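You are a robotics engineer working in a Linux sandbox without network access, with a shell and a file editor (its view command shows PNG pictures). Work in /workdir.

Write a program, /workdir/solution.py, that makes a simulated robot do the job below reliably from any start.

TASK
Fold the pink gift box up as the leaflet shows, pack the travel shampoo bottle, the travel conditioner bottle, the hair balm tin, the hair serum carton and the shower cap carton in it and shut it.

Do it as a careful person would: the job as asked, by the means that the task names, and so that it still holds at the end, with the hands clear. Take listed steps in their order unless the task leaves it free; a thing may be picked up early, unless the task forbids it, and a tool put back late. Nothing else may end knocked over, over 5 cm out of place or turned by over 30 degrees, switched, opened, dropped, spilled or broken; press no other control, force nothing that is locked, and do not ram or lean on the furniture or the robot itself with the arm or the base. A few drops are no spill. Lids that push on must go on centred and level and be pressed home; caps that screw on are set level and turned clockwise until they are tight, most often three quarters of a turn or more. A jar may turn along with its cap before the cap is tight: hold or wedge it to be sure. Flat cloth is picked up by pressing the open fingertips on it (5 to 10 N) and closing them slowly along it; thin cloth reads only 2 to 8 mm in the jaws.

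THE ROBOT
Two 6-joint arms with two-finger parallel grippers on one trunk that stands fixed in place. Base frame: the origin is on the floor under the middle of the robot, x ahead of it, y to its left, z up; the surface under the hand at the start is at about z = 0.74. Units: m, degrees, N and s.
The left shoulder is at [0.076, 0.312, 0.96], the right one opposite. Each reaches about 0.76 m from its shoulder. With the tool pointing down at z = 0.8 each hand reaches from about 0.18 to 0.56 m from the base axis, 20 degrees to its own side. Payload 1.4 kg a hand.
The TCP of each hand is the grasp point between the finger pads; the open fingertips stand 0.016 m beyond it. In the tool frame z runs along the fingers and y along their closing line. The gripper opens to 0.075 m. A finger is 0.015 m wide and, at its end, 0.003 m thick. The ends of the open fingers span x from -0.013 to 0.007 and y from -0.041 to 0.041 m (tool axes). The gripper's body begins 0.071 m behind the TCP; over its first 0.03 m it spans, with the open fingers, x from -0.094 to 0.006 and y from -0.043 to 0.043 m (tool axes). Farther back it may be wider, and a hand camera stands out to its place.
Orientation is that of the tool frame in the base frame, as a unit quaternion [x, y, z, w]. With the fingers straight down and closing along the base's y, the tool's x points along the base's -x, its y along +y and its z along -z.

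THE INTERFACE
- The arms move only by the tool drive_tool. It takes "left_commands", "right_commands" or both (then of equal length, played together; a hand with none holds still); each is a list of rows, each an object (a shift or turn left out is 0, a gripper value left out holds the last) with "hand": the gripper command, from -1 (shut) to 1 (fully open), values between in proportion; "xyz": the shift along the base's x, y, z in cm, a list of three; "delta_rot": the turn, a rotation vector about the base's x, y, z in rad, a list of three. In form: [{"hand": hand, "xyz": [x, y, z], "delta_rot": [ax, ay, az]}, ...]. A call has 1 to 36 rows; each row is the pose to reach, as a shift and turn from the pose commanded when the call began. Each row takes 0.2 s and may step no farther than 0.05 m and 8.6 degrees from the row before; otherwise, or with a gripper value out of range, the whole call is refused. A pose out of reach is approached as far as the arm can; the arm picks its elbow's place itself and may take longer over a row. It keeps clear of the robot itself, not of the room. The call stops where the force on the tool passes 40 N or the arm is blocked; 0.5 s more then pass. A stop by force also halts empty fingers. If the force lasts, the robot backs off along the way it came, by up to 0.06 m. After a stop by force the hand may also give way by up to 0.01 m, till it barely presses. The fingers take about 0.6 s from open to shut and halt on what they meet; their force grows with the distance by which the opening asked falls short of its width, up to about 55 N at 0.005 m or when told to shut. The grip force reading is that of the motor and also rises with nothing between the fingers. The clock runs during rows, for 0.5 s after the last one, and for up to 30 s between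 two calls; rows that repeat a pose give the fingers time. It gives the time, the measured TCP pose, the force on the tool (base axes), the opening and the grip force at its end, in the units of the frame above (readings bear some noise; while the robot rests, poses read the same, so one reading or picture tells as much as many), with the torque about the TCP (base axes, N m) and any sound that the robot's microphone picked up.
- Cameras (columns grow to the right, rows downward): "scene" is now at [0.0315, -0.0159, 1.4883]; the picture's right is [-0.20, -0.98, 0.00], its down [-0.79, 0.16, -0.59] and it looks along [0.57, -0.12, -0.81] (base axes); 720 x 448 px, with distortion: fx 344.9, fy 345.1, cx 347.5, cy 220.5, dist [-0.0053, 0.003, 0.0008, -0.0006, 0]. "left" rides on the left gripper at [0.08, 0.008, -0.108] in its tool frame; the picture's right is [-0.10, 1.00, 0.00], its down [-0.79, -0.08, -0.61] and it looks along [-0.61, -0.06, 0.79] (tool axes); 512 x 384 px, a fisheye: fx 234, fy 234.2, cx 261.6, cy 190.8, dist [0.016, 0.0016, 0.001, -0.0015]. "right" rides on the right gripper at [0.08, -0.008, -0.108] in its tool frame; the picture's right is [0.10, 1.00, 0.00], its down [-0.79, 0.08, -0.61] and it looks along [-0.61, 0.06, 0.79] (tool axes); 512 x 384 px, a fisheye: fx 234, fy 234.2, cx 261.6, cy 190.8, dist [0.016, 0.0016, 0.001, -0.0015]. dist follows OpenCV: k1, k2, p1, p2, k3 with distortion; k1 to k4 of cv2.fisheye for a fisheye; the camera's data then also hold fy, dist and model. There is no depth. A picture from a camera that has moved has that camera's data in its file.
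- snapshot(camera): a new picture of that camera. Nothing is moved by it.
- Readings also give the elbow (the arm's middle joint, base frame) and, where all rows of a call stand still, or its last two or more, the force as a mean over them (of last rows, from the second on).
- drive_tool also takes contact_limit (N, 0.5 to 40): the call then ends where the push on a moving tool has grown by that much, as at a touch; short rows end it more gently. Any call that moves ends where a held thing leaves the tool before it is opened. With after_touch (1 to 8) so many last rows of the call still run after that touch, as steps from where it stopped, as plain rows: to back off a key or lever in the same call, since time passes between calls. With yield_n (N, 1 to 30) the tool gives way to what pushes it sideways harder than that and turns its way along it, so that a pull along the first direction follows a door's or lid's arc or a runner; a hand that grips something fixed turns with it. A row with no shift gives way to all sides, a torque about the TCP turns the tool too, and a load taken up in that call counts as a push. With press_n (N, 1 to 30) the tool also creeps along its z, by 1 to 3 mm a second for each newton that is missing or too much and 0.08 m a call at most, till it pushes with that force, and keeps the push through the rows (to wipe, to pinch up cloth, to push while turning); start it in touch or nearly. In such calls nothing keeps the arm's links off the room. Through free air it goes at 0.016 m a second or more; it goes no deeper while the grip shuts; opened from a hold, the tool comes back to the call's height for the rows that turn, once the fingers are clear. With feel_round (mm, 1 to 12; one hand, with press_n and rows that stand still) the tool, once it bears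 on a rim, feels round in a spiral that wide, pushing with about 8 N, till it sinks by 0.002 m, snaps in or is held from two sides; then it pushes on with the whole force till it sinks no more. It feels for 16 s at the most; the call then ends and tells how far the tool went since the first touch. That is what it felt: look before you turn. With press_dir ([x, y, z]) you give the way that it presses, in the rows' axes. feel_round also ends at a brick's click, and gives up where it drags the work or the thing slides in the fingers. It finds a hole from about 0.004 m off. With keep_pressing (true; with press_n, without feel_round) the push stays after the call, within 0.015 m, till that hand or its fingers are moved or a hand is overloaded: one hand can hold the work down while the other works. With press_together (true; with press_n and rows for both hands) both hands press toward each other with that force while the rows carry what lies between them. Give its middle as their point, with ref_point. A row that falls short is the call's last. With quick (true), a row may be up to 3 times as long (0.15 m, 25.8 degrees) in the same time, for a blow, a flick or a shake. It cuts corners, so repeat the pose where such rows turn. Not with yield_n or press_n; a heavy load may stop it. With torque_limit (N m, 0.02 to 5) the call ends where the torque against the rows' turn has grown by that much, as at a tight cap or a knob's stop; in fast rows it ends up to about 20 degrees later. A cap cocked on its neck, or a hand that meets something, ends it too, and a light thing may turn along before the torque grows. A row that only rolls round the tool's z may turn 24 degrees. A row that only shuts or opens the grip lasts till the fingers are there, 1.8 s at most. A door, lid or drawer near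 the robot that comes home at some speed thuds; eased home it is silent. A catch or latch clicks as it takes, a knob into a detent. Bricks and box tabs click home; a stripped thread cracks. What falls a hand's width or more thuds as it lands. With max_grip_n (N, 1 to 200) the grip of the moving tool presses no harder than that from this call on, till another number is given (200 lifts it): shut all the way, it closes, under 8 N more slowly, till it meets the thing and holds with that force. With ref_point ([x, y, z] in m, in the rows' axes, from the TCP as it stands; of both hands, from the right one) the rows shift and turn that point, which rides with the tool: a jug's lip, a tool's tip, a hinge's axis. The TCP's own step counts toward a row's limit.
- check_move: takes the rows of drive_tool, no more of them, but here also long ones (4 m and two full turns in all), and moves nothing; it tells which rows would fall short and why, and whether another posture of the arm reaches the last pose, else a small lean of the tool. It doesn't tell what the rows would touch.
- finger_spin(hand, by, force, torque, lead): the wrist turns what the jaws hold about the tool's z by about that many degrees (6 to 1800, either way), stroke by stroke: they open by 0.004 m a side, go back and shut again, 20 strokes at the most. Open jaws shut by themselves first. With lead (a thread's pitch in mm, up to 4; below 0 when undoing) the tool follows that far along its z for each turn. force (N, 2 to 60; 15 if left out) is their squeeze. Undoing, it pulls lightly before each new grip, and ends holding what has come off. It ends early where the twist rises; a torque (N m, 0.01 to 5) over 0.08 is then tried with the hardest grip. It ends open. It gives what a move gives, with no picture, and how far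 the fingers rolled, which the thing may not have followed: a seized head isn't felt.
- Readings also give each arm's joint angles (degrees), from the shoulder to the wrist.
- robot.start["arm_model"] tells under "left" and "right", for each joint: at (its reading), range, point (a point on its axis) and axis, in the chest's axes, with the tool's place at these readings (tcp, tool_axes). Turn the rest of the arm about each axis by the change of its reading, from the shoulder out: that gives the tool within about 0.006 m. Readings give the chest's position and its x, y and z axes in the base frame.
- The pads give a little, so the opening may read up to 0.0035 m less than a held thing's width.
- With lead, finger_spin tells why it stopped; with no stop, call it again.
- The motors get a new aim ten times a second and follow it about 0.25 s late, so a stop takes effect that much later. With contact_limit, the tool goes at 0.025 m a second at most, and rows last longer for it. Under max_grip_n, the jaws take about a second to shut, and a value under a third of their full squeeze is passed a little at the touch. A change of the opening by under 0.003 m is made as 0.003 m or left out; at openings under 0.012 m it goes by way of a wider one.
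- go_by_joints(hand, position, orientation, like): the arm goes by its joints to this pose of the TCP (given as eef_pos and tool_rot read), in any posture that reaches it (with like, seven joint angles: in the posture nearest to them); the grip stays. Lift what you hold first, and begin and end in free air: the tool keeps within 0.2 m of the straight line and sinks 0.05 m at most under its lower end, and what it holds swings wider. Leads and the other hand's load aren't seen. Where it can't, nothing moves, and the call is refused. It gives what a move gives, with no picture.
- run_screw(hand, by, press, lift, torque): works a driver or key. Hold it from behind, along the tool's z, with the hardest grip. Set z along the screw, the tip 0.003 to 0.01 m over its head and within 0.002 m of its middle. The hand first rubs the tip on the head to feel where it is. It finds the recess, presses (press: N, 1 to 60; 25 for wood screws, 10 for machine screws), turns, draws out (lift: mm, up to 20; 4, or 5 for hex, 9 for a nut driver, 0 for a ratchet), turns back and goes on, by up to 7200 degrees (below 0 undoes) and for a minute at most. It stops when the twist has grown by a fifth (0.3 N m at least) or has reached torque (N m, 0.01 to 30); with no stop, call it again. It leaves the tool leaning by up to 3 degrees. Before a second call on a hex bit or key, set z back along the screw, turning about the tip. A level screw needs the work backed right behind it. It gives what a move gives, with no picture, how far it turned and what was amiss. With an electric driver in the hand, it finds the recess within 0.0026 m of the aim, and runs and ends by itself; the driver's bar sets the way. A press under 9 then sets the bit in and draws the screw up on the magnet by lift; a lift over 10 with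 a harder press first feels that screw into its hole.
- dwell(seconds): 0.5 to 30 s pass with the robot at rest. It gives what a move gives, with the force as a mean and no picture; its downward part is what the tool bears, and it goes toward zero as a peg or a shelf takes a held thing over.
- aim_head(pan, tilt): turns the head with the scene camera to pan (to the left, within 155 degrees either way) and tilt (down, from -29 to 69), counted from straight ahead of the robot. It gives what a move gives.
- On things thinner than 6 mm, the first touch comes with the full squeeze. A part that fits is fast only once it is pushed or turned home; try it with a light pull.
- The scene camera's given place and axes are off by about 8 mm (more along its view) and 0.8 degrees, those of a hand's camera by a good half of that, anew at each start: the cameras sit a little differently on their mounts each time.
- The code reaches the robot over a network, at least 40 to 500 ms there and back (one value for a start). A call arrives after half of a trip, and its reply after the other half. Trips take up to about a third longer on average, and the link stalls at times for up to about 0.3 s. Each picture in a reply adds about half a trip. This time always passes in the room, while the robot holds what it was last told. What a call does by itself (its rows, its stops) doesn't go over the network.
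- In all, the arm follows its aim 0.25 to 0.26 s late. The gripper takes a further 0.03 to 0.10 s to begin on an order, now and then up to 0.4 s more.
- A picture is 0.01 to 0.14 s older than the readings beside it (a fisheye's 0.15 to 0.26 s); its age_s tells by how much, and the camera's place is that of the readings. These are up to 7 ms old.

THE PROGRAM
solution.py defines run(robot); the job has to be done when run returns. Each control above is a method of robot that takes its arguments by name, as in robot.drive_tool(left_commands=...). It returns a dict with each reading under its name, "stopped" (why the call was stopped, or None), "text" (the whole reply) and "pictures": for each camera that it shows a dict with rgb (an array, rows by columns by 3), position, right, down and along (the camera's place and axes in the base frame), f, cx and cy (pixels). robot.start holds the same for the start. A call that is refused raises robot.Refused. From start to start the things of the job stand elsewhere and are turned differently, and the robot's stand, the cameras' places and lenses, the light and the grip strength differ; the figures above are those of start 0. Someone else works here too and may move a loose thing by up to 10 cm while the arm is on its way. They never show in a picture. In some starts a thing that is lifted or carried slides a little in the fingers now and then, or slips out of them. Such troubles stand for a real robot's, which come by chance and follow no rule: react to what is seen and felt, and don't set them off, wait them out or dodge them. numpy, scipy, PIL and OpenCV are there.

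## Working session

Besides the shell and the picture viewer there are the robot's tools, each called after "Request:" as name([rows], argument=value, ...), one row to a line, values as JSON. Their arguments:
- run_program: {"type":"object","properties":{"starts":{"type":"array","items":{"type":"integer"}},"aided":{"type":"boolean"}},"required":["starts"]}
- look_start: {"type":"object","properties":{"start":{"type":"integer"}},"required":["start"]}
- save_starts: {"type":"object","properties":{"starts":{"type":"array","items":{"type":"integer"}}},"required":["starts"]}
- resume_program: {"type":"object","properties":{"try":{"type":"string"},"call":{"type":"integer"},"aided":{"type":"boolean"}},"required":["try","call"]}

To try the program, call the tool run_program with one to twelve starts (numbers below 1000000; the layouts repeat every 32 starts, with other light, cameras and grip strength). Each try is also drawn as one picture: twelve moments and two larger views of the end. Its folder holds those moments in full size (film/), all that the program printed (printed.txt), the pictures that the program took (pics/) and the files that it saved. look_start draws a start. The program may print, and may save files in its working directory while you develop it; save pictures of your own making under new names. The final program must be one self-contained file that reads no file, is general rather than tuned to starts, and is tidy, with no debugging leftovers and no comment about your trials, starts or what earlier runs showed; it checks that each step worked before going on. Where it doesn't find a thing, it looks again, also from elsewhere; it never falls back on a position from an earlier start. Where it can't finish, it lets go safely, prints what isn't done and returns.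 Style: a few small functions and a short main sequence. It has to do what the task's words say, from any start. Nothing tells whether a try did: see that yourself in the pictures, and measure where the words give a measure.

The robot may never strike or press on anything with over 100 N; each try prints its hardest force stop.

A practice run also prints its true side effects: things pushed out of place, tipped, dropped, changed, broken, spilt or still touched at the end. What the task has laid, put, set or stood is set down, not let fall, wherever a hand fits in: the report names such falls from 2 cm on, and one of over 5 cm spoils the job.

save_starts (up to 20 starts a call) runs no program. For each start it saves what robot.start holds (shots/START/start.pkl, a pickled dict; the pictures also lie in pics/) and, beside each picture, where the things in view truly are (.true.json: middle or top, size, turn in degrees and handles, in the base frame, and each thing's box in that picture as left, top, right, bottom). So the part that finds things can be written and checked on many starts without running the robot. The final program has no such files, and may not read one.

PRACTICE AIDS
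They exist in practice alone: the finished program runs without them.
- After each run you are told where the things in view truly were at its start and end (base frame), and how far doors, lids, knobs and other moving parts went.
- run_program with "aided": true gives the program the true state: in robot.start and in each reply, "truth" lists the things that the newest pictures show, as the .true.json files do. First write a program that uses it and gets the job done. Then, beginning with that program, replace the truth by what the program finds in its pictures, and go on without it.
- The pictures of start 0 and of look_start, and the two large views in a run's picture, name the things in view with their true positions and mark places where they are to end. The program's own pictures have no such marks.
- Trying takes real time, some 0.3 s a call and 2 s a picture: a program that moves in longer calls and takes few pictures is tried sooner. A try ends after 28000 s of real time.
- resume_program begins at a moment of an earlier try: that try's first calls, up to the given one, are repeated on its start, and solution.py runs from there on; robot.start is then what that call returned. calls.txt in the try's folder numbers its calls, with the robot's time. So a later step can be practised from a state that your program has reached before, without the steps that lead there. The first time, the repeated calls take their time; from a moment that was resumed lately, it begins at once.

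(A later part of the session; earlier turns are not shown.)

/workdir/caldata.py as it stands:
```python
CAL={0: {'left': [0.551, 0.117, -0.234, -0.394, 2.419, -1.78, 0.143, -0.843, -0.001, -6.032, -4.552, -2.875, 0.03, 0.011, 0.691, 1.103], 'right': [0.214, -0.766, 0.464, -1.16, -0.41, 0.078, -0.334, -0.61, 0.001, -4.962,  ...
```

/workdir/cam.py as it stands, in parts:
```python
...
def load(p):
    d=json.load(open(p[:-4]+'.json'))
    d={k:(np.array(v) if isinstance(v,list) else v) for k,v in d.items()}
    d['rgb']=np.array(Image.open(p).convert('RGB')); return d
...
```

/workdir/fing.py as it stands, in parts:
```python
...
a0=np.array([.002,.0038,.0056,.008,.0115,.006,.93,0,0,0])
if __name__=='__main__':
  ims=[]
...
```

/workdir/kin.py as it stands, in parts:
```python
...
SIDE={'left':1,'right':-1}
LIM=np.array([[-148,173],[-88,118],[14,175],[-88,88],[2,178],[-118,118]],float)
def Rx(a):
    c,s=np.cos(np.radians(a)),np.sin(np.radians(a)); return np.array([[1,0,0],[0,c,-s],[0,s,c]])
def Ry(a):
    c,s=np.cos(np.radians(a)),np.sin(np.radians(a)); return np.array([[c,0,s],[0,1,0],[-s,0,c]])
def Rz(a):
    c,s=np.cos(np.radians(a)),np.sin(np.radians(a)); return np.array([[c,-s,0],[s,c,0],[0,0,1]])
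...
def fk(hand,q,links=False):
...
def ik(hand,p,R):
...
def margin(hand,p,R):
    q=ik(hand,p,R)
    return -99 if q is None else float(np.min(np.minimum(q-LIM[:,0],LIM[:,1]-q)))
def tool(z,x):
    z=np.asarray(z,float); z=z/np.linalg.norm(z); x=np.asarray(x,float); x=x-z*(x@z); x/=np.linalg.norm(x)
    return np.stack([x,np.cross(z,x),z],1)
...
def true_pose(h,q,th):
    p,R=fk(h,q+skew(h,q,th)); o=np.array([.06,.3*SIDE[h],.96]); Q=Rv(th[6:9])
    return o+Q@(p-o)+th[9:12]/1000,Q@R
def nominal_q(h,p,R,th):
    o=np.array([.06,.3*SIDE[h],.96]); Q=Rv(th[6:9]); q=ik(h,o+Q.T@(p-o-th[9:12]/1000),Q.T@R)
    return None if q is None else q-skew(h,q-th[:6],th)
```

Request:
run_program(starts=[0], aided=true)

```text
start 0: the program ran to its end; ended at 59 s after 39 calls; force stops 7, the hardest at 51 N; side effects: none; picture: runs/017_start0/film.png
truly, at the start (base frame, m): pink gift box middle [0.461, -0.174, 0.741], turned 164.0 degrees; travel shampoo bottle middle [0.52, 0.21, 0.75], turned -56.0 degrees; pink gift box inside top [0.461, -0.176, 0.743], turned 164.0 degrees; travel conditioner bottle middle [0.324, 0.156, 0.75], turned 165.0 degrees; hair balm tin middle [0.475, 0.343, 0.75], turned 72.0 degrees; hair serum carton middle [0.641, 0.108, 0.75], turned 29.0 degrees; shower cap carton middle [0.51, 0.11, 0.749], turned -103.0 degrees; pink gift box right side middle [0.35, -0.141, 0.741], turned to 0.0 degrees (shut 90.0, open 0.0); pink gift box right front ear middle [0.381, -0.034, 0.741], turned to -0.0 degrees (shut 90.0, open 0.0); pink gift box right back ear middle [0.319, -0.248, 0.741], turned to 0.0 degrees (shut 90.0, open 0.0); pink gift box front wall middle [0.492, -0.067, 0.741], turned to -0.0 degrees (shut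 90.0, open 0.0); pink gift box wall top middle [0.5, -0.04, 0.741], turned to -0.0 degrees (shut 90.0, open 0.0); pink gift box inner wall middle [0.508, -0.014, 0.741], turned to 0.0 degrees (shut 90.0, open 0.0); pink gift box back wall middle [0.43, -0.281, 0.741], turned to -0.0 degrees (shut 90.0, open 0.0); pink gift box right lid wing middle [0.298, -0.356, 0.741], turned to 0.0 degrees (shut 90.0, open 0.0); pink gift box left side middle [0.573, -0.207, 0.741], turned to 0.0 degrees (shut 90.0, open 0.0)
truly, at the end (base frame, m): pink gift box middle [0.447, -0.186, 0.741], turned 166.0 degrees; travel shampoo bottle middle [0.52, 0.21, 0.75], turned -56.0 degrees; pink gift box inside top [0.446, -0.188, 0.743], turned 166.0 degrees; travel conditioner bottle middle [0.324, 0.156, 0.75], turned 165.0 degrees; hair balm tin middle [0.475, 0.343, 0.75], turned 72.0 degrees; hair serum carton middle [0.641, 0.108, 0.75], turned 29.0 degrees; shower cap carton middle [0.51, 0.11, 0.749], turned -103.0 degrees; pink gift box right back ear middle [0.307, -0.266, 0.742], turned to 0.1 degrees (shut 90.0, open 0.0); pink gift box back wall middle [0.42, -0.294, 0.742], turned to 0.0 degrees (shut 90.0, open 0.0); pink gift box right lid wing middle [0.291, -0.375, 0.742], turned to 0.1 degrees (shut 90.0, open 0.0); pink gift box right side middle [0.334, -0.158, 0.742], turned to 0.1 degrees (shut 90.0, open 0.0); pink gift box lid middle [0.394, -0.397, 0.742], turned to -0.0 degrees (shut 90.0, open 0.0); pink gift box left back ear middle [0.533, -0.322, 0.742], turned to 0.1 degrees (shut 90.0, open 0.0); pink gift box left lid wing middle [0.496, -0.426, 0.742], turned to 0.0 degrees (shut 90.0, open 0.0); pink gift box lid flap middle [0.37, -0.496, 0.741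], turned to -0.0 degrees (shut 90.0, open 0.0); pink gift box left side middle [0.559, -0.214, 0.742], turned to 0.0 degrees (shut 90.0, open 0.0)
truly, parts that move: pink gift box right side turns from 90 (shut) to 0 (open) degrees: 0 at the start, 0 to 0.1 on the way, 0.1 at the end; pink gift box right front ear turns from 90 (shut) to 0 (open) degrees: -0 at the start, -0 to -0 on the way, -0 at the end; pink gift box right back ear turns from 90 (shut) to 0 (open) degrees: 0 at the start, 0 to 0.1 on the way, 0.1 at the end; pink gift box front wall turns from 90 (shut) to 0 (open) degrees: -0 at the start, -0 to 0.1 on the way, 0.1 at the end; pink gift box wall top turns from 90 (shut) to 0 (open) degrees: -0 at the start, -0 to -0 on the way, -0 at the end; pink gift box inner wall turns from 90 (shut) to 0 (open) degrees: 0 at the start, 0 to 0 on the way, 0 at the end; pink gift box back wall turns from 90 (shut) to 0 (open) degrees: -0 at the start, -0 to -0 on the way, 0 at the end; pink gift box right lid wing turns from 90 (shut) to 0 (open) degrees: 0 at the start, 0 to 0.1 on the way, 0.1 at the end
```

```bash
cd /workdir; ./show -x l | cut -c1-260; tail -3 runs/017_start0/calls.txt
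```

```text
out of reach left [0.36 0.27 0.84] [ 4.9415 5.8733 128.3149 47.1811 87.3295 -172.7281]
free [-0.09 0.33 -0.09 0.27 -0.14 -0.19] [0.4, 0.3, 0.3] [0.0, 0.0, -0.01]
(0, 0, -10) [-0. 0. 0. 0.01 0. -0. ] [-0.1, 0.6, -0.2] [-0.02, -0.02, 0.02]
(0, 0, -25) [ 1.37 5.14 0.21 -5.31 2.79 -0.37] [-11.5, 8.5, 32.6] [0.13, 0.16, -0.06]
(0, 0, -40) [ 0. 0. 0. 0.01 0. -0. ] [0.3, 0.4, -0.8] [0.01, -0.01, 0.0]
(12, 0, -40) [0. 0. 0. 0. 0. 0.] [-0.9, 0.8, 0.5] [0.0, -0.03, 0.04]
(-12, 0, -40) [-0. 0. 0. 0.01 0. -0. ] [-0.4, 0.2, 1.0] [0.01, 0.05, -0.02]
(0, 12, -40) [-0. 0. 0. 0.01 0. -0. ] [0.0, -0.4, 0.3] [-0.01, -0.01, 0.0]
(0, -12, -40) [0. 0. 0. 0.01 0. 0. ] [0.3, -0.4, 1.1] [-0.03, 0.02, -0.01]
(0, 0, -40) [-0. 0. 0. 0.01 0. -0. ] [-1.1, 1.2, 2.9] [-0.05, 0.06, -0.02]
(0, 0, -20) [ 1.75 4.24 0.21 -4.63 3.23 -0.87] [-10.0, 8.4, 33.0] [0.08, 0.16, -0.04]
(0, 0, 20) [-0.16 -0.56 -0.68 2.01 -0.7 -0.09] [0.3, 0.5, -1.3] [-0.01, 0.01, 0.05]
free [ 0.13 0.15 0.36 -0.3 0.13 0.02] [-0.1, -0.4, 0.4] [0.0, 0.01, 0.01]
(0, 0, -10) [ 0.18 1.92 0.45 -2. 0.19 -0.03] [-1.0, -1.0, 8.7] [-0.03, -0.05, 0.03]
(0, 0, -25) [-0.62 4.01 1.5 -6.1 -1.05 0.24] [-0.5, -3.8, 24.4] [0.0, -0.21, -0.02]
(0, 0, -40) [ -0.9 5.63 2.38 -10.53 -1.4 0.27] [-0.4, -6.1, 35.5] [0.04, -0.32, 0.0]
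(12, 0, -40) [ -1.4 5.24 2.33 -11.95 -0.86 0.29] [-1.0, -6.5, 33.5] [0.01, -0.26, -0.06]
(-12, 0, -40) [ -0.37 4.62 4.73 -11.42 -1.84 1.29] [1.0, -6.5, 36.0] [0.06, -0.32, -0.02]
(0, 12, -40) [ -1.38 4.85 4.3 -12.47 1.31 0.96] [-0.5, -8.4, 35.4] [-0.04, -0.29, -0.07]
(0, -12, -40) [ 0.04 4.63 3.66 -11.88 -3.07 1.96] [0.7, -4.6, 30.4] [0.06, -0.24, -0.05]
(0, 0, -40) [ -1.09 4.61 4.28 -12.66 -1.45 1.31] [-0.2, -6.8, 33.2] [0.03, -0.24, -0.07]
(0, 0, -20) [-0.31 1.54 3.53 -7.36 -0.55 1.31] [1.2, -4.7, 18.5] [0.05, -0.14, -0.07]
(0, 0, 20) [ 0.42 -1.4 1.63 -0.33 -0.4 0.7 ] [-0.8, -0.4, -0.6] [0.0, 0.03, -0.03]
above | [0.461, -0.174, 0.741] 164.0 0 | r[ 2. -0.3 2.7] F[-1.2, 0.1, 0.4] o75.0 
press | [0.461, -0.174, 0.741] 164.0 0 | r[ 2.6 0.4 22.4] F[-0.7, 0.5, 9.6] o75.0 
drag1 | [0.461, -0.174, 0.741] 164.0 0 | r[12.5 7.1 23.1] F[0.8, 2.0, 11.2] o74.8 
drag2 | [0.461, -0.174, 0.741] 164.0 0 | r[21.8 13.8 23.9] F[1.1, 3.0, 10.1] o74.6 
drag3 | [0.461, -0.174, 0.741] 164.0 0 | r[30.7 20.1 24.6] F[1.8, 4.0, 13.1] o74.5 
drag4 | [0.46, -0.177, 0.741] 164.0 0 | r[38.2 22. 24.3] F[0.7, 4.6, 13.2] o74.5 
drag5 | [0.457, -0.181, 0.741] 165.0 0 | r[45.3 22.2 23.1] F[1.2, 4.8, 12.8] o74.6 
drag6 | [0.454, -0.183, 0.741] 166.0 0 | r[55.7 25.5 23.4] F[2.7, 3.5, 11.2] o75.0 
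up | [0.447, -0.186, 0.741] 166.0 0 | r[-1.2 2.4 -1.2] F[-0.5, -0.3, -0.1] o75.0 

2 pics
37 57.7 s drive_tool
38 59.3 s drive_tool
39 59.4 s snapshot
```

```bash
cd /workdir; cat >> kin.py <<'E'
def jac(h,q):
    p,R=fk(h,q); p=p+R[:,2]*0.016; J=[]
    for i in range(6):
        a,A=fk(h,q+np.eye(6)[i]*0.01); J.append(np.r_[a+A[:,2]*0.016-p,Rot.from_matrix(A@R.T).as_rotvec()]/np.radians(0.01))
    return np.array(J).T
E
python3 - <<'E'
import pickle
from kin import *
np.set_printoptions(precision=2,suppress=True,linewidth=200)
D=pickle.load(open('runs/017_start0/k.pkl','rb'))
for h,tag,qc,q,F,T,t,rt in D:
    if abs(qc-q).max()<.05: continue
    R=fk(h,q)[1]; F=np.array(F); T=np.array(T)+np.cross(-R[:,2]*0.016,F)
    tau=-jac(h,q).T@np.r_[F,T]
    print(tag,qc-q,tau,tau/np.radians(qc-q))
print(D[-1][-1]-D[0][-1],D[-1][-2]-D[0][-2])
E
```

```text
free [-0.09  0.33 -0.09  0.27 -0.14 -0.19] [ 0.09  0.16  0.24  0.11 -0.03  0.02] [ -59.3    28.3  -147.23   23.02   11.41   -4.88]
(0, 0, -25) [ 1.37  5.14  0.21 -5.31  2.79 -0.37] [ 2.13  6.54  0.53 -1.41  0.66 -0.15] [ 88.88  72.98 147.29  15.18  13.5   22.53]
(0, 0, -20) [ 1.75  4.24  0.21 -4.63  3.23 -0.87] [ 2.16  6.94  1.29 -1.08  0.78 -0.21] [ 70.87  93.84 349.38  13.35  13.89  13.61]
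(0, 0, 20) [-0.16 -0.56 -0.68  2.01 -0.7  -0.09] [ 0.21 -0.3  -0.1   0.02 -0.16 -0.01] [-73.19  30.38   8.     0.62  12.93   7.32]
free [ 0.13  0.15  0.36 -0.3   0.13  0.02] [-0.08  0.08  0.04 -0.03  0.06 -0.02] [-34.09  29.61   6.78   5.33  28.8  -69.93]
(0, 0, -10) [ 0.18  1.92  0.45 -2.    0.19 -0.03] [-0.24  1.64  0.44 -0.69  0.06  0.01] [-74.32  49.1   56.46  19.64  17.8  -26.51]
(0, 0, -25) [-0.62  4.01  1.5  -6.1  -1.05  0.24] [-0.85  5.16  2.3  -1.39 -0.03  0.1 ] [77.73 73.75 87.55 13.05  1.39 22.99]
(0, 0, -40) [ -0.9    5.63   2.38 -10.53  -1.4    0.27] [-1.28  7.49  3.21 -2.18 -0.04  0.1 ] [81.29 76.22 77.2  11.86  1.77 21.77]
(12, 0, -40) [ -1.4    5.24   2.33 -11.95  -0.86   0.29] [-1.48  7.1   2.76 -2.39  0.17  0.14] [ 60.76  77.6   67.78  11.47 -11.32  27.4 ]
(-12, 0, -40) [ -0.37   4.62   4.73 -11.42  -1.84   1.29] [-1.3   7.85  3.87 -1.86 -0.15  0.12] [201.42  97.32  46.95   9.34   4.59   5.13]
(0, 12, -40) [ -1.38   4.85   4.3  -12.47   1.31   0.96] [-1.84  7.6   3.4  -2.12  0.59  0.03] [76.42 89.85 45.41  9.73 25.64  1.72]
(0, -12, -40) [  0.04   4.63   3.66 -11.88  -3.07   1.96] [-0.98  6.65  2.98 -1.92 -0.34  0.21] [-1598.48    82.26    46.64     9.25     6.35     6.03]
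(0, 0, -40) [ -1.09   4.61   4.28 -12.66  -1.45   1.31] [-1.5   7.13  3.12 -2.14  0.1   0.14] [78.83 88.58 41.83  9.67 -3.99  6.17]
(0, 0, -20) [-0.31  1.54  3.53 -7.36 -0.55  1.31] [-1.    4.33  2.53 -0.74  0.13  0.05] [182.4  160.7   41.08   5.78 -13.54   2.21]
(0, 0, 20) [ 0.42 -1.4   1.63 -0.33 -0.4   0.7 ] [-0.16 -0.26 -0.35 -0.13  0.13  0.01] [-21.46  10.79 -12.17  22.36 -18.54   1.14]
59.473512172698975 35.2
```

```bash
cd /workdir
cat > reach.py <<'E'
from kin import *
import itertools
np.set_printoptions(precision=0,suppress=True,linewidth=200)
def m(h,p,R):
    return margin(h,np.array(p)-R[:,2]*.016,R)
def T(az,lx=0,ly=0):
    "camera side toward az; top leaning toward +x by lx, +y by ly"
    return Rx(-ly)@Ry(lx)@tool([0,0,-1],[np.cos(np.radians(az)),np.sin(np.radians(az)),0])
if __name__=='__main__':
  for name,h,p,opts in [
   ('near push L','left',(-.15,.02,0),[(90,-12,0),(90,-12,20),(270,-12,20),(90,-25,10)]),
   ('near push R','right',(-.15,-.02,0),[(90,-12,0),(90,-12,-20),(270,-12,-20),(270,-25,-10)]),
   ('far push L','left',(.15,.02,0),[(90,10,20),(90,10,40),(270,10,20),(270,10,40),(180,0,30),(180,0,45)]),
   ('far push R','right',(.15,-.02,0),[(90,10,-20),(90,10,-40),(270,10,-20),(270,10,-40),(180,0,-30),(180,0,-45)]),
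   ('hold L','left',(0,.08,0),[(90,0,0),(180,0,0),(180,0,20),(180,-20,20)]),
   ('hold R','right',(0,-.08,0),[(270,0,0),(180,0,0),(180,0,-20)]),
   ]:
    print(name)
    for o in opts:
        print('  ',o,np.array([[m(h,np.add(p,[x,y,.74]),T(*o)) for y in(0,-.05,-.1,-.15)] for x in(.35,.38,.41)]).tolist().__repr__().replace(' ','') if 0 else ' | '.join(' '.join(f'{m(h,np.add(p,[x,y,.74]),T(*o)):3.0f}' for y in(0,-.05,-.1,-.15)) for x in(.35,.38,.41)))
E
python3 reach.py
```

```text
near push L
   (90, -12, 0)  57  56  48  37 |  59  56  47  36 |  63  55  46  35
   (90, -12, 20)  35  47  60  74 |  38  50  63  73 |  42  53  66  72
   (270, -12, 20) -34 -39 -43 -46 | -28 -34 -38 -41 | -23 -29 -34 -37
   (90, -25, 10)  42  56  65  60 |  44  57  66  61 |  46  59  67  62
near push R
   (90, -12, 0) -38 -33 -24 -11 | -32 -26 -17  -4 | -27 -20 -11   1
   (90, -12, -20) -34 -26 -13  -5 | -28 -19  -7   2 | -23 -14  -2   9
   (270, -12, -20)  35  24  14   5 |  38  27  18  10 |  42  31  22  15
   (270, -25, -10)  42  30  18   7 |  44  31  20   9 |  46  34  23  13
far push L
   (90, 10, 20) -99 -99 -99 -99 | -99 -99 -99 -99 | -99 -99 -99 -99
   (90, 10, 40)  37  29 -99 -99 |  13 -99 -99 -99 | -99 -99 -99 -99
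   (270, 10, 20)  10   4 -99 -99 |   2 -99 -99 -99 | -99 -99 -99 -99
   (270, 10, 40)  16   9   2  -4 |  17  10 -99 -99 | -99 -99 -99 -99
   (180, 0, 30)  40  27 -99 -99 |  12 -99 -99 -99 | -99 -99 -99 -99
   (180, 0, 45)  46  44  33   3 |  32  21 -99 -99 | -99 -99 -99 -99
far push R
   (90, 10, -20)  10  16  22  28 |   2  17  20  19 | -99 -99 -99 -99
   (90, 10, -40)  16  24  32  26 |  17  24  22  15 | -99 -99 -99 -99
   (270, 10, -20) -99  21  25  26 | -99 -99  10  15 | -99 -99 -99 -99
   (270, 10, -40)  37  36  32  27 |  13  24  22  18 | -99 -99 -99 -99
   (180, 0, -30)  40  44  43  40 |  12  27  33  31 | -99 -99 -99 -99
   (180, 0, -45)  46  44  43  41 |  32  36  37  31 | -99 -99 -99 -99
hold L
   (90, 0, 0)  51  45  38  27 |  47  41  33  20 |  43  37  28 -99
   (180, 0, 0)  50  45  39  30 |  46  40  33  22 |  41  35  27 -99
   (180, 0, 20)  63  66  64  60 |  62  61  59  54 |  57  56  53  48
   (180, -20, 20)  41  48  57  66 |  48  55  64  69 |  55  62  71  70
hold R
   (270, 0, 0)  51  56  56  49 |  47  52  55  48 |  43  48  52  46
   (180, 0, 0)  50  54  56  58 |  46  50  52  54 |  41  45  48  50
   (180, 0, -20)  63  59  56  56 |  62  62  60  58 |  57  57  56  53
```

View /workdir/runs/017_start0/film.png

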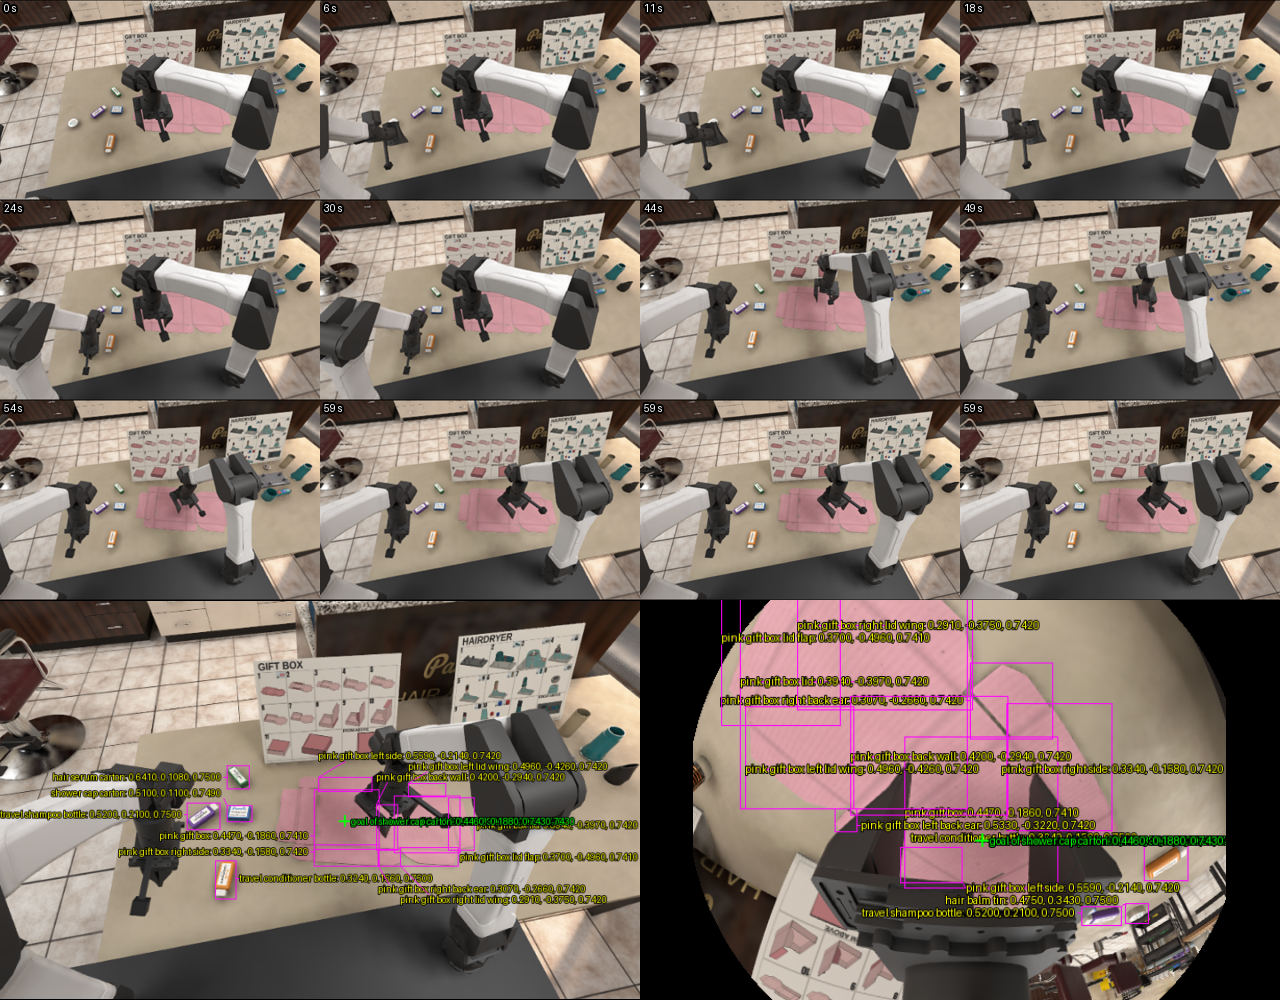

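```bash
cd /workdir; cat > mot.py <<'E'
TIP=np.array([0,0,0.016]); STIFF=np.array([80,80,80,10,10,10.]); TABLE=0.74
LOG=open('log.txt','w')
def log(*a): print(*a,file=LOG,flush=True)
np.set_printoptions(precision=4,suppress=True,linewidth=200)
SHORT={'right side':'RS','left side':'LS','right front ear':'RF','left front ear':'LF','right back ear':'RB','left back ear':'LB','front wall':'FW','wall top':'WT','inner wall':'IW','back wall':'BW','lid':'LID','right lid wing':'RW','left lid wing':'LW','lid flap':'FL'}
def T(az,lx=0,ly=0):
    "camera side toward az; top leaning toward +x by lx, +y by ly"
    return Rx(-ly)@Ry(lx)@tool([0,0,-1],[np.cos(np.radians(az)),np.sin(np.radians(az)),0])
def ang(A,B): return np.degrees(Rot.from_matrix(A@B.T).magnitude())
def W(p=None,R=None,g=None,F=(0,0,0),M=(0,0,0)): return dict(p=p,R=R,g=g,F=F,M=M)
class Bot:
    def __init__(s,robot,cal):
        s.th={h:np.array(cal[h]) for h in SIDE}; s.robot=robot; s.r=robot.start; s.T={}; s.note(s.r); s.aim={}; s.cmd={}
        s.o=np.zeros(3); s.B=np.eye(3)
        for h in SIDE: s.sync(h)
    def sync(s,h):
        s.aim[h]=(*s.world(h),np.zeros(6)); s.cmd[h]=s.read(h)
    def note(s,r):
        s.r={**s.r,**r}
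        for t in r.get('truth',[]): s.T[t['name'].replace('pink gift box','box').replace('box ','')]=t
        return r
    def read(s,h): return np.array(s.r[h+'_eef_pos']),Rot.from_quat(s.r[h+'_tool_rot']).as_matrix()
    def world(s,h):
        p,R=true_pose(h,ik(h,*s.read(h)),s.th[h]); return p+R@TIP,R
    def pose(s,h):
        p,R=s.world(h); return s.B.T@(p-s.o),s.B.T@R
    def nom(s,h,p,R,w=np.zeros(6)):
        q=nominal_q(h,np.asarray(p)-R@TIP,R,s.th[h])
        if q is not None and w.any(): q=q+np.degrees(jac(h,q).T@w/STIFF)
        if q is None or np.any(q<LIM[:,0]) or np.any(q>LIM[:,1]): raise ValueError(f'out of reach {h} {p} {q}')
        return fk(h,q)
    def angles(s):
        cur={t['name'].replace('pink gift box','box').replace('box ',''):t for t in s.r.get('truth',[])}
        return {v:cur[k]['now'] for k,v in SHORT.items() if k in cur}
    def state(s,tag='',hands=SIDE):
        b=s.T['box']
        log(tag,'|',np.round((np.array(b['centre'])-s.o)@s.B*1000).astype(int),b['yaw'],b['tilt'] or '',' '.join(f"{k}{v:.0f}" for k,v in s.angles().items() if abs(v)>0.5),'|',' '.join(f"{h[0]}{np.round(s.B.T@(s.world(h)[0]-s.aim[h][0])*1000).astype(int)} a{ang(s.world(h)[1],s.aim[h][1]):.0f} F{np.round(-s.B.T@s.r[h+'_contact_force']).astype(int)} o{s.r[h+'_opening']*1000:.0f}" for h in hands),s.r['stopped'] or '',[l for l in s.r['text'].split('\n') if 'sound' in l or 'heard' in l] or '')
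    def jump(s,h,p,R):
        p=s.o+s.B@p; R=s.B@R; n=s.nom(h,p,R); s.note(s.robot.go_by_joints(hand=h,position=list(n[0]),orientation=list(Rot.from_matrix(n[1]).as_quat()))); s.aim[h]=(p,R,np.zeros(6)); s.cmd[h]=n
    def snap(s,c): return s.note(s.robot.snapshot(camera=c))['pictures'][c]
    def move(s,step=0.04,turn=8,hold=0,opts={},**paths):
        n=max(len(v) for v in paths.values()); rows={h:[] for h in paths}
        for i in range(n):
            ends={}; k=1
            for h,v in paths.items():
                w=v[min(i,len(v)-1)]; a=s.aim[h]
                e=(a[0] if w['p'] is None else s.o+s.B@w['p'],a[1] if w['R'] is None else s.B@w['R'],np.r_[s.B@w['F'],s.B@w['M']])
                n0,n1=s.nom(h,*a),s.nom(h,*e); ends[h]=(a,e,w['g']); s.aim[h]=e
                k=max(k,np.linalg.norm(e[0]-a[0])/step,np.linalg.norm(n1[0]-n0[0])/min(.044,2*step),ang(e[1],a[1])/turn,ang(n0[1],n1[1])/8)
            k=int(np.ceil(k-1e-6))
            for h,(a,e,g) in ends.items():
                rv=Rot.from_matrix(e[1]@a[1].T).as_rotvec()
                for t in np.arange(1,k+1)/k: rows[h].append((s.nom(h,a[0]+(e[0]-a[0])*t,Rot.from_rotvec(rv*t).as_matrix()@a[1],a[2]+(e[2]-a[2])*t),g))
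        for h in rows: rows[h]+=[rows[h][-1]]*hold
        for a in range(0,len(rows[h]),36):
            args={}
            for h in rows:
                p0,R0=s.cmd[h]; args[h+'_commands']=[]
                for n,g in rows[h][a:a+36]:
                    row={'xyz':list(100*(n[0]-p0)),'delta_rot':list(Rot.from_matrix(n[1]@R0.T).as_rotvec())}
                    if g is not None: row['hand']=float(np.clip(g/0.0375-1,-1,1))
                    args[h+'_commands'].append(row)
                s.cmd[h]=n
            s.note(s.robot.drive_tool(**args,**opts))
            if s.r['stopped']:
                for h in rows: s.sync(h)
                return False
        return True
    def boxframe(s):
        b=s.T['box']; s.B=Rz(b['yaw']-180); s.o=np.array([*b['centre'][:2],TABLE])
        if 'right side' in s.T and 0: pass
V=lambda *a:np.array(a,float)
E
cat > body.py <<'E'
def drag(b,goal,yaw):
    spots={'left':V(-.04,.14,.003),'right':V(0,-.2,.003)}; R={'left':T(150,-10,30),'right':T(180,0,0)}
    b.move(**{h:[W(spots[h]+[0,0,.05],R[h],0),W(spots[h]+[0,0,.008])] for h in SIDE})
    N=8
    b.move(**{h:[W(spots[h],F=(0,0,-N))] for h in SIDE},step=.005); b.state('press')
    G=Rz(yaw); to={h:b.B.T@(V(*goal,TABLE)+G@spots[h]-b.o) for h in SIDE}; d={h:(to[h]-spots[h])/np.linalg.norm(to[h]-spots[h]) for h in SIDE}
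    F={h:d[h]*.42*N+[0,0,-N] for h in SIDE}
    b.move(**{h:[W(spots[h],F=F[h]),W(to[h],F=F[h])] for h in SIDE},step=.012,hold=1); b.state('drag')
    b.move(**{h:[W(b.pose(h)[0],F=(0,0,-N/2)),W(b.pose(h)[0]+[0,0,.06])] for h in SIDE},step=.02); b.state('up')
    b.boxframe(); log(b.o)
def side(b,s,h,o,R,y,hold,Rh):
    b.move(**{o:[W(hold+[0,0,.06],Rh,0)],h:[W(V(s*.155,y,.07),R,0)]})
    b.move(**{o:[W(hold+[0,0,.008])],h:[W(V(s*.155,y,.008))]})
    b.move(**{o:[W(hold,F=(0,0,-25))],h:[W(V(s*.155,y,0),F=(0,0,-3))]},step=.005); b.state('press')
    b.snap(h)
    b.move(**{h:[W(V(s*.144,y,0),F=(-s*7,0,-3))]},step=.005); b.state('touch')
    def arc(t,r,perp,along,dz=-.0014):
        c,n=np.cos(np.radians(t)),np.sin(np.radians(t))
        return W(V(s*(.0915+r*c+.003),y,.0014+r*n+dz),F=V(s*(-perp*n-along*c),0,perp*c-along*n))
    for t in [5,10,20,30,40,50]:
        b.move(**{h:[arc(t,.0495,min(2,t/10),5-3*t/50)]},step=.005); b.state(f'arc {t}')
    b.snap(h)
    for t in [75,90,100,108]:
        b.move(**{h:[arc(t,.035,2.8,0,0)]},step=.005); b.state(f'arc {t}')
    b.snap(h)
    b.move(**{h:[W(V(s*.11,y,.04)),W(V(s*.12,y,.1))]}); b.state('free')
    b.move(**{o:[W(hold+[0,0,.1])]}); b.state('up')
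def run(robot):
    b=Bot(robot,CAL[0]); b.boxframe()
    robot.aim_head(pan=-10,tilt=55); b.snap('scene')
    drag(b,(.37,-.1),0)
    b.snap('scene')
    side(b,-1,'left','right',T(90,-5,20),.0,V(.02,-.11,.003),T(230,0,-15))
    b.snap('scene'); b.boxframe()
    side(b,1,'right','left',T(180,0,-35),.0,V(-.02,.11,.003),T(150,0,15))
    b.snap('scene')
E
./mk
```

```text
(no output)
```

Request:
run_program(starts=[0], aided=true)

```text
start 0: the program ran to its end; ended at 55 s after 47 calls; force stops 0; side effects: none; picture: runs/018_start0/film.png
truly, at the start (base frame, m): pink gift box middle [0.461, -0.174, 0.741], turned 164.0 degrees; travel shampoo bottle middle [0.52, 0.21, 0.75], turned -56.0 degrees; pink gift box inside top [0.461, -0.176, 0.743], turned 164.0 degrees; travel conditioner bottle middle [0.324, 0.156, 0.75], turned 165.0 degrees; hair balm tin middle [0.475, 0.343, 0.75], turned 72.0 degrees; hair serum carton middle [0.641, 0.108, 0.75], turned 29.0 degrees; shower cap carton middle [0.51, 0.11, 0.749], turned -103.0 degrees; pink gift box right side middle [0.35, -0.141, 0.741], turned to 0.0 degrees (shut 90.0, open 0.0); pink gift box right front ear middle [0.381, -0.034, 0.741], turned to -0.0 degrees (shut 90.0, open 0.0); pink gift box right back ear middle [0.319, -0.248, 0.741], turned to 0.0 degrees (shut 90.0, open 0.0); pink gift box front wall middle [0.492, -0.067, 0.741], turned to -0.0 degrees (shut 90.0, open 0.0); pink gift box wall top middle [0.5, -0.04, 0.741], turned to -0.0 degrees (shut 90.0, open 0.0); pink gift box inner wall middle [0.508, -0.014, 0.741], turned to 0.0 degrees (shut 90.0, open 0.0); pink gift box back wall middle [0.43, -0.281, 0.741], turned to -0.0 degrees (shut 90.0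, open 0.0); pink gift box right lid wing middle [0.298, -0.356, 0.741], turned to 0.0 degrees (shut 90.0, open 0.0); pink gift box left side middle [0.573, -0.207, 0.741], turned to 0.0 degrees (shut 90.0, open 0.0)
truly, at the end (base frame, m): pink gift box middle [0.392, -0.113, 0.742], turned 175.0 degrees; travel shampoo bottle middle [0.52, 0.21, 0.75], turned -56.0 degrees; pink gift box inside top [0.391, -0.115, 0.743], turned 175.0 degrees; travel conditioner bottle middle [0.324, 0.156, 0.75], turned 165.0 degrees; hair balm tin middle [0.475, 0.343, 0.75], turned 72.0 degrees; hair serum carton middle [0.641, 0.108, 0.75], turned 29.0 degrees; shower cap carton middle [0.51, 0.11, 0.749], turned -103.0 degrees; pink gift box left side middle [0.507, -0.123, 0.742], turned to 0.9 degrees (shut 90.0, open 0.0); pink gift box front wall middle [0.401, -0.002, 0.742], turned to -0.0 degrees (shut 90.0, open 0.0); pink gift box wall top middle [0.403, 0.025, 0.742], turned to 0.6 degrees (shut 90.0, open 0.0); pink gift box inner wall middle [0.405, 0.053, 0.742], turned to 0.1 degrees (shut 90.0, open 0.0); pink gift box left back ear middle [0.498, -0.233, 0.742], turned to 0.0 degrees (shut 90.0, open 0.0); pink gift box right front ear middle [0.285, 0.008, 0.742], turned to 0.8 degrees (shut 90.0, open 0.0); pink gift box left front ear middle [0.516, -0.011, 0.742], turned to 0.5 degrees (shut 90.0, open 0.0); pink gift box right side middle [0.276, -0.104, 0.742], turned to 0.0 degrees (shut 90.0, open 0.0); pink gift box back wall middle [0.382, -0.224, 0.742], turned to -0.1 degrees (shut 90.0, open 0.0)
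truly, parts that move: pink gift box right side turns from 90 (shut) to 0 (open) degrees: 0 at the start, 0 to 0.1 on the way, 0 at the end; pink gift box right front ear turns from 90 (shut) to 0 (open) degrees: -0 at the start, -0 to 0.8 on the way, 0.8 at the end; pink gift box right back ear turns from 90 (shut) to 0 (open) degrees: 0 at the start, 0 to 0.1 on the way, 0.1 at the end; pink gift box front wall turns from 90 (shut) to 0 (open) degrees: -0 at the start, -0.1 to 0.2 on the way, -0 at the end; pink gift box wall top turns from 90 (shut) to 0 (open) degrees: -0 at the start, -0.1 to 0.6 on the way, 0.6 at the end; pink gift box inner wall turns from 90 (shut) to 0 (open) degrees: 0 at the start, 0 to 0.2 on the way, 0.1 at the end; pink gift box back wall turns from 90 (shut) to 0 (open) degrees: -0 at the start, -0.4 to -0 on the way, -0.1 at the end; pink gift box right lid wing turns from 90 (shut) to 0 (open) degrees: 0 at the start, 0 to 0.3 on the way, 0.3 at the end
```

```bash
cd /workdir; ./show
```

```text
press | [0 0 2] 164.0 | l[-3 3 1] a1 F[-1 -2 -9] o0 r[0 1 0] a0 F[-1 1 -9] o0 
drag | [-82 38 2] 175.0 | l[12 2 1] a2 F[-5 0 -7] o0 r[3 0 0] a1 F[-3 3 -9] o0 
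up | [-82 38 2] 176.0 | l[ 0 0 -3] a0 F[ 0 -1 0] o0 r[-2 0 -3] a0 F[1 1 0] o0 
[ 0.393 -0.115 0.74 ]
press | [0 0 1] 176.0 | l[-2 3 1] a1 F[ 2 -1 -7] o0 r[-3 -4 -1] a1 F[ 0 0 -26] o0 
touch | [0 0 1] 175.0 | l[6 4 2] a2 F[ 6 0 -2] o0 r[-3 -4 -1] a1 F[ 0 0 -26] o0 
arc 5 | [0 0 1] 175.0 | l[25 -6 7] a5 F[-2 2 1] o0 r[-3 -4 -1] a1 F[ 0 1 -26] o0 
arc 10 | [0 0 1] 175.0 | l[28 -6 7] a6 F[-1 0 1] o0 r[-3 -4 -1] a1 F[ 0 1 -26] o0 
arc 20 | [0 0 1] 175.0 | l[28 -6 7] a6 F[1 0 0] o0 r[-3 -4 -1] a1 F[ 0 -1 -25] o0 
arc 30 | [0 0 1] 175.0 | l[25 -4 5] a5 F[ 3 -2 1] o0 r[-3 -4 -1] a1 F[ -2 0 -24] o0 
arc 40 | [0 0 1] 175.0 | l[22 -5 5] a5 F[0 0 1] o0 r[-3 -4 -1] a1 F[ 0 0 -25] o0 
arc 50 | [0 0 1] 175.0 | l[19 -3 3] a4 F[-1 2 1] o0 r[-3 -4 -1] a1 F[ 0 0 -26] o0 
arc 75 | [0 0 1] 175.0 | l[21 -6 10] a4 F[ 0 -1 0] o0 r[-3 -4 -1] a1 F[ 0 -1 -25] o0 
arc 90 | [0 0 1] 175.0 | l[20 -4 8] a4 F[ 3 -2 0] o0 r[-3 -4 -1] a1 F[ 0 0 -25] o0 
arc 100 | [0 0 1] 175.0 | l[19 -2 7] a4 F[ 1 -2 -1] o0 r[-3 -4 -1] a1 F[ 0 0 -26] o0 
arc 108 | [0 0 1] 175.0 | l[17 0 5] a4 F[ 1 -2 -1] o0 r[-3 -4 -1] a1 F[ 0 0 -25] o0 
free | [0 0 1] 175.0 | l[ 0 0 -5] a0 F[ 1 -2 -1] o0 r[-3 -4 -1] a1 F[ 0 0 -27] o0 
up | [-1 0 2] 175.0 | l[ 0 0 -5] a0 F[0 0 1] o0 r[ 0 1 -3] a0 F[0 0 1] o0 
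press | [0 0 2] 175.0 WT1 | l[-3 5 -3] a2 F[ 0 0 -24] o0 r[-1 -3 -1] a1 F[ 4 1 -4] o0 
touch | [0 0 1] 175.0 WT1 | l[-2 6 -3] a2 F[ -1 0 -24] o0 r[-1 -1 0] a0 F[-10 1 -4] o0 
arc 5 | [0 0 2] 175.0 LS2 WT1 | l[-2 6 -3] a2 F[ 0 -1 -24] o0 r[ 0 -2 -3] a1 F[-1 -1 0] o0 
arc 10 | [0 0 2] 175.0 LS2 WT1 | l[-2 6 -3] a2 F[ -1 0 -24] o0 r[ 1 -1 -6] a0 F[-5 -1 2] o0 
arc 20 | [0 0 2] 175.0 LS1 RF1 WT1 | l[-2 6 -3] a2 F[ -1 1 -24] o0 r[-25 0 -8] a6 F[-3 -1 2] o0 
arc 30 | [0 0 2] 175.0 LS1 RF1 WT1 | l[-2 6 -3] a2 F[ -1 0 -24] o0 r[-26 0 -7] a6 F[ 0 -1 0] o0 
arc 40 | [0 0 2] 175.0 LS1 RF1 WT1 | l[-2 6 -3] a2 F[ 0 1 -25] o0 r[-22 -1 -8] a6 F[-2 0 0] o0 
arc 50 | [0 0 2] 175.0 LS1 RF1 WT1 | l[-2 6 -3] a2 F[ -1 0 -25] o0 r[-19 -1 -7] a5 F[ 0 -1 0] o0 
arc 75 | [0 0 2] 175.0 LS1 RF1 WT1 | l[-2 6 -3] a2 F[ 0 0 -25] o0 r[-18 0 -2] a4 F[-1 0 1] o0 
arc 90 | [0 0 2] 175.0 LS1 RF1 WT1 | l[-2 6 -3] a2 F[ -1 0 -24] o0 r[-19 -1 -6] a5 F[ 0 0 -1] o0 
arc 100 | [0 0 2] 175.0 LS1 RF1 WT1 | l[-2 6 -3] a2 F[ 1 1 -25] o0 r[-20 -2 -6] a5 F[-1 -1 0] o0 
arc 108 | [0 0 2] 175.0 LS1 RF1 WT1 | l[-2 6 -3] a2 F[ 0 0 -24] o0 r[-20 -3 -8] a5 F[-1 0 0] o0 
free | [0 0 2] 175.0 LS1 RF1 WT1 | l[-2 6 -3] a2 F[ 1 1 -24] o0 r[-2 0 -3] a1 F[1 0 1] o0 
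up | [0 2 2] 175.0 LS1 RF1 WT1 | l[-2 -1 -1] a0 F[ 2 -1 1] o0 r[-3 0 -3] a1 F[0 0 0] o0 

10 pics
```

```bash
cd /workdir; head -12 runs/018_start0/calls.txt; ./show -q -s 2:9 -n 4 -w 400
```

```text
1 1.1 s aim_head
2 1.2 s snapshot
3 5.3 s drive_tool
4 7.3 s drive_tool
5 11.3 s drive_tool
6 12.9 s drive_tool
7 13.0 s snapshot
8 15.3 s drive_tool
9 16.3 s drive_tool
10 18.1 s drive_tool
11 18.2 s snapshot
12 20.1 s drive_tool
7 pics
```

View /workdir/tmp/a.png

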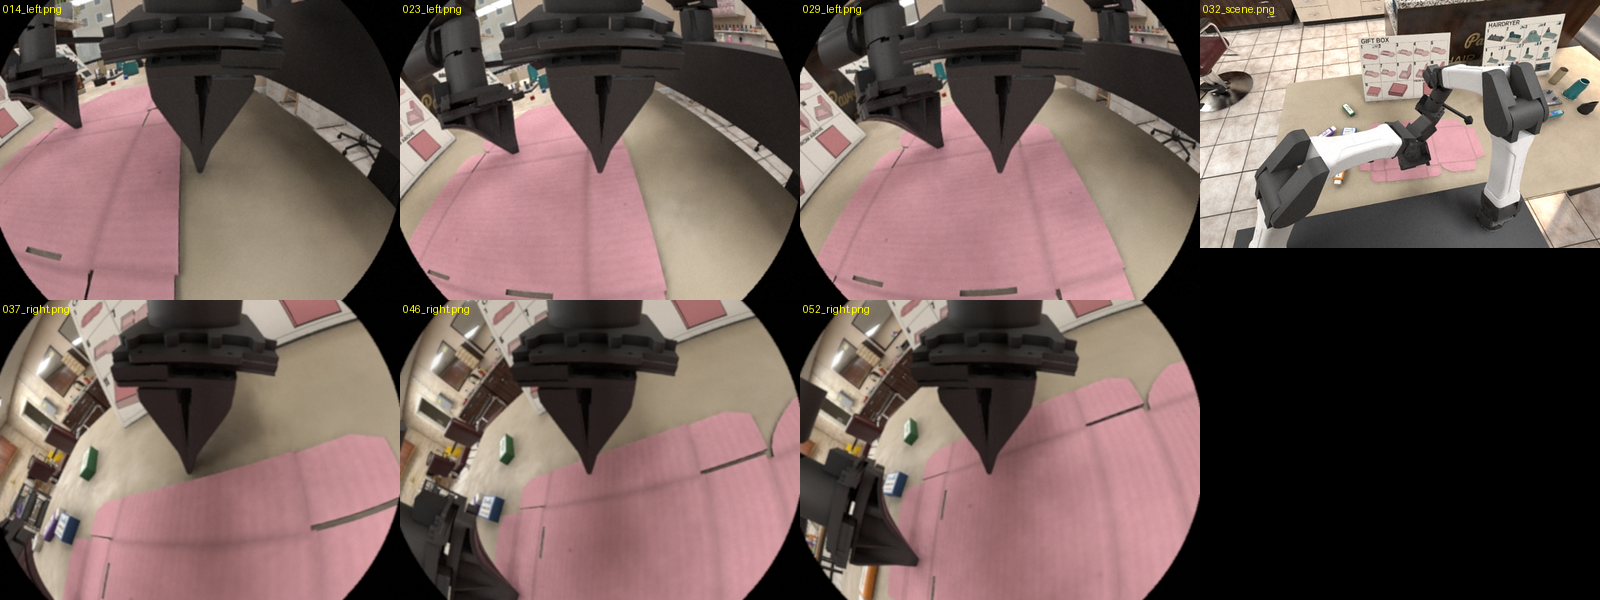

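```bash
cd /workdir; cat > body.py <<'E'
def trial(b,s,h,R,y,push,ts=(6,12,17)):
    ax=R[:,1]*np.sign(R[0,1]*s)*.0375
    def arc(t,r,perp,along,dz=-.0014):
        c,n=np.cos(np.radians(t)),np.sin(np.radians(t))
        return W(V(s*(.0915+r*c),y,.0014+r*n+dz)-ax,F=V(s*(-perp*n-along*c),0,perp*c-along*n))
    b.move(**{h:[W(V(s*.15,y,.03)-ax,R,.075),W(V(s*.15,y,.006)-ax),W(V(s*.15,y,0)-ax,F=(0,0,-3))]},step=.02)
    b.move(**{h:[W(V(s*.141,y,0)-ax,F=(-s*(push+2),0,-3))]},step=.004); b.state('touch',[h])
    for t in ts:
        b.move(**{h:[arc(t,.0495,min(2,t/10),push)]},step=.003); b.state(f'arc {t}',[h])
    b.move(**{h:[arc(t,.06,0,0)]})
def run(robot):
    b=Bot(robot,CAL[0]); b.boxframe()
    b.jump('right',V(.02,-.11,.08),T(230,0,-15)); b.jump('left',V(-.11,.04,.08),T(90,-5,20))
    hold=V(.02,-.11,.003)
    b.move(right=[W(hold+[0,0,.008]),W(hold,F=(0,0,-25))],step=.02)
    for lam,ly,push in [(6,0,5),(6,20,5),(15,20,5),(6,20,8),(6,35,5)]:
        log(lam,ly,push); trial(b,-1,'left',T(90,-lam,ly),.02,push)
E
./mk
```

```text
(no output)
```

Request:
resume_program(try="018_start0", call=7, aided=true)

```text
start 0: the program ran to its end; ended at 58 s after 33 calls; force stops 0; side effects: care box back is still touched; picture: runs/019_start0/film.png
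truly, at the start (base frame, m): pink gift box middle [0.461, -0.174, 0.741], turned 164.0 degrees; travel shampoo bottle middle [0.52, 0.21, 0.75], turned -56.0 degrees; pink gift box inside top [0.461, -0.176, 0.743], turned 164.0 degrees; travel conditioner bottle middle [0.324, 0.156, 0.75], turned 165.0 degrees; hair balm tin middle [0.475, 0.343, 0.75], turned 72.0 degrees; hair serum carton middle [0.641, 0.108, 0.75], turned 29.0 degrees; shower cap carton middle [0.51, 0.11, 0.749], turned -103.0 degrees; pink gift box right side middle [0.35, -0.141, 0.741], turned to 0.0 degrees (shut 90.0, open 0.0); pink gift box right front ear middle [0.381, -0.034, 0.741], turned to -0.0 degrees (shut 90.0, open 0.0); pink gift box right back ear middle [0.319, -0.248, 0.741], turned to 0.0 degrees (shut 90.0, open 0.0); pink gift box front wall middle [0.492, -0.067, 0.741], turned to -0.0 degrees (shut 90.0, open 0.0); pink gift box wall top middle [0.5, -0.04, 0.741], turned to -0.0 degrees (shut 90.0, open 0.0); pink gift box inner wall middle [0.508, -0.014, 0.741], turned to 0.0 degrees (shut 90.0, open 0.0); pink gift box back wall middle [0.43, -0.281, 0.741], turned to -0.0 degrees (shut 90.0, open 0.0); pink gift box right lid wing middle [0.298, -0.356, 0.741], turned to 0.0 degrees (shut 90.0, open 0.0); pink gift box left side middle [0.573, -0.207, 0.741], turned to 0.0 degrees (shut 90.0, open 0.0)
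truly, at the end (base frame, m): pink gift box middle [0.408, -0.114, 0.741], turned 171.0 degrees; travel shampoo bottle middle [0.52, 0.21, 0.75], turned -56.0 degrees; pink gift box inside top [0.408, -0.115, 0.743], turned 171.0 degrees; travel conditioner bottle middle [0.324, 0.156, 0.75], turned 165.0 degrees; hair balm tin middle [0.475, 0.343, 0.75], turned 72.0 degrees; hair serum carton middle [0.641, 0.108, 0.75], turned 29.0 degrees; shower cap carton middle [0.51, 0.11, 0.749], turned -103.0 degrees; pink gift box back wall middle [0.39, -0.224, 0.741], turned to -0.0 degrees (shut 90.0, open 0.0); pink gift box right side middle [0.294, -0.095, 0.742], turned to 0.5 degrees (shut 90.0, open 0.0); pink gift box right front ear middle [0.312, 0.016, 0.742], turned to 0.0 degrees (shut 90.0, open 0.0); pink gift box left back ear middle [0.505, -0.242, 0.742], turned to 1.1 degrees (shut 90.0, open 0.0); pink gift box lid middle [0.373, -0.328, 0.742], turned to 0.2 degrees (shut 90.0, open 0.0); pink gift box right back ear middle [0.276, -0.204, 0.742], turned to 1.1 degrees (shut 90.0, open 0.0); pink gift box left lid wing middle [0.477, -0.349, 0.742], turned to 0.2 degrees (shut 90.0, open 0.0); pink gift box left side middle [0.523, -0.133, 0.742], turned to 0.1 degrees (shut 90.0, open 0.0); pink gift box front wall middle [0.426, -0.004, 0.742], turned to -0.0 degrees (shut 90.0, open 0.0)
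truly, parts that move: pink gift box right side turns from 90 (shut) to 0 (open) degrees: 0 at the start, 0 to 3 on the way, 0.5 at the end; pink gift box right front ear turns from 90 (shut) to 0 (open) degrees: -0 at the start, -0 to -0 on the way, 0 at the end; pink gift box right back ear turns from 90 (shut) to 0 (open) degrees: 0 at the start, 0 to 2.8 on the way, 1.1 at the end; pink gift box front wall turns from 90 (shut) to 0 (open) degrees: -0 at the start, -0 to 0.1 on the way, -0 at the end; pink gift box wall top turns from 90 (shut) to 0 (open) degrees: -0 at the start, -0.1 to -0 on the way, -0.1 at the end; pink gift box inner wall turns from 90 (shut) to 0 (open) degrees: 0 at the start, 0 to 0.2 on the way, 0.2 at the end; pink gift box back wall turns from 90 (shut) to 0 (open) degrees: -0 at the start, -0.1 to 3.1 on the way, -0 at the end; pink gift box right lid wing turns from 90 (shut) to 0 (open) degrees: 0 at the start, 0 to 0.3 on the way, 0.3 at the end
```

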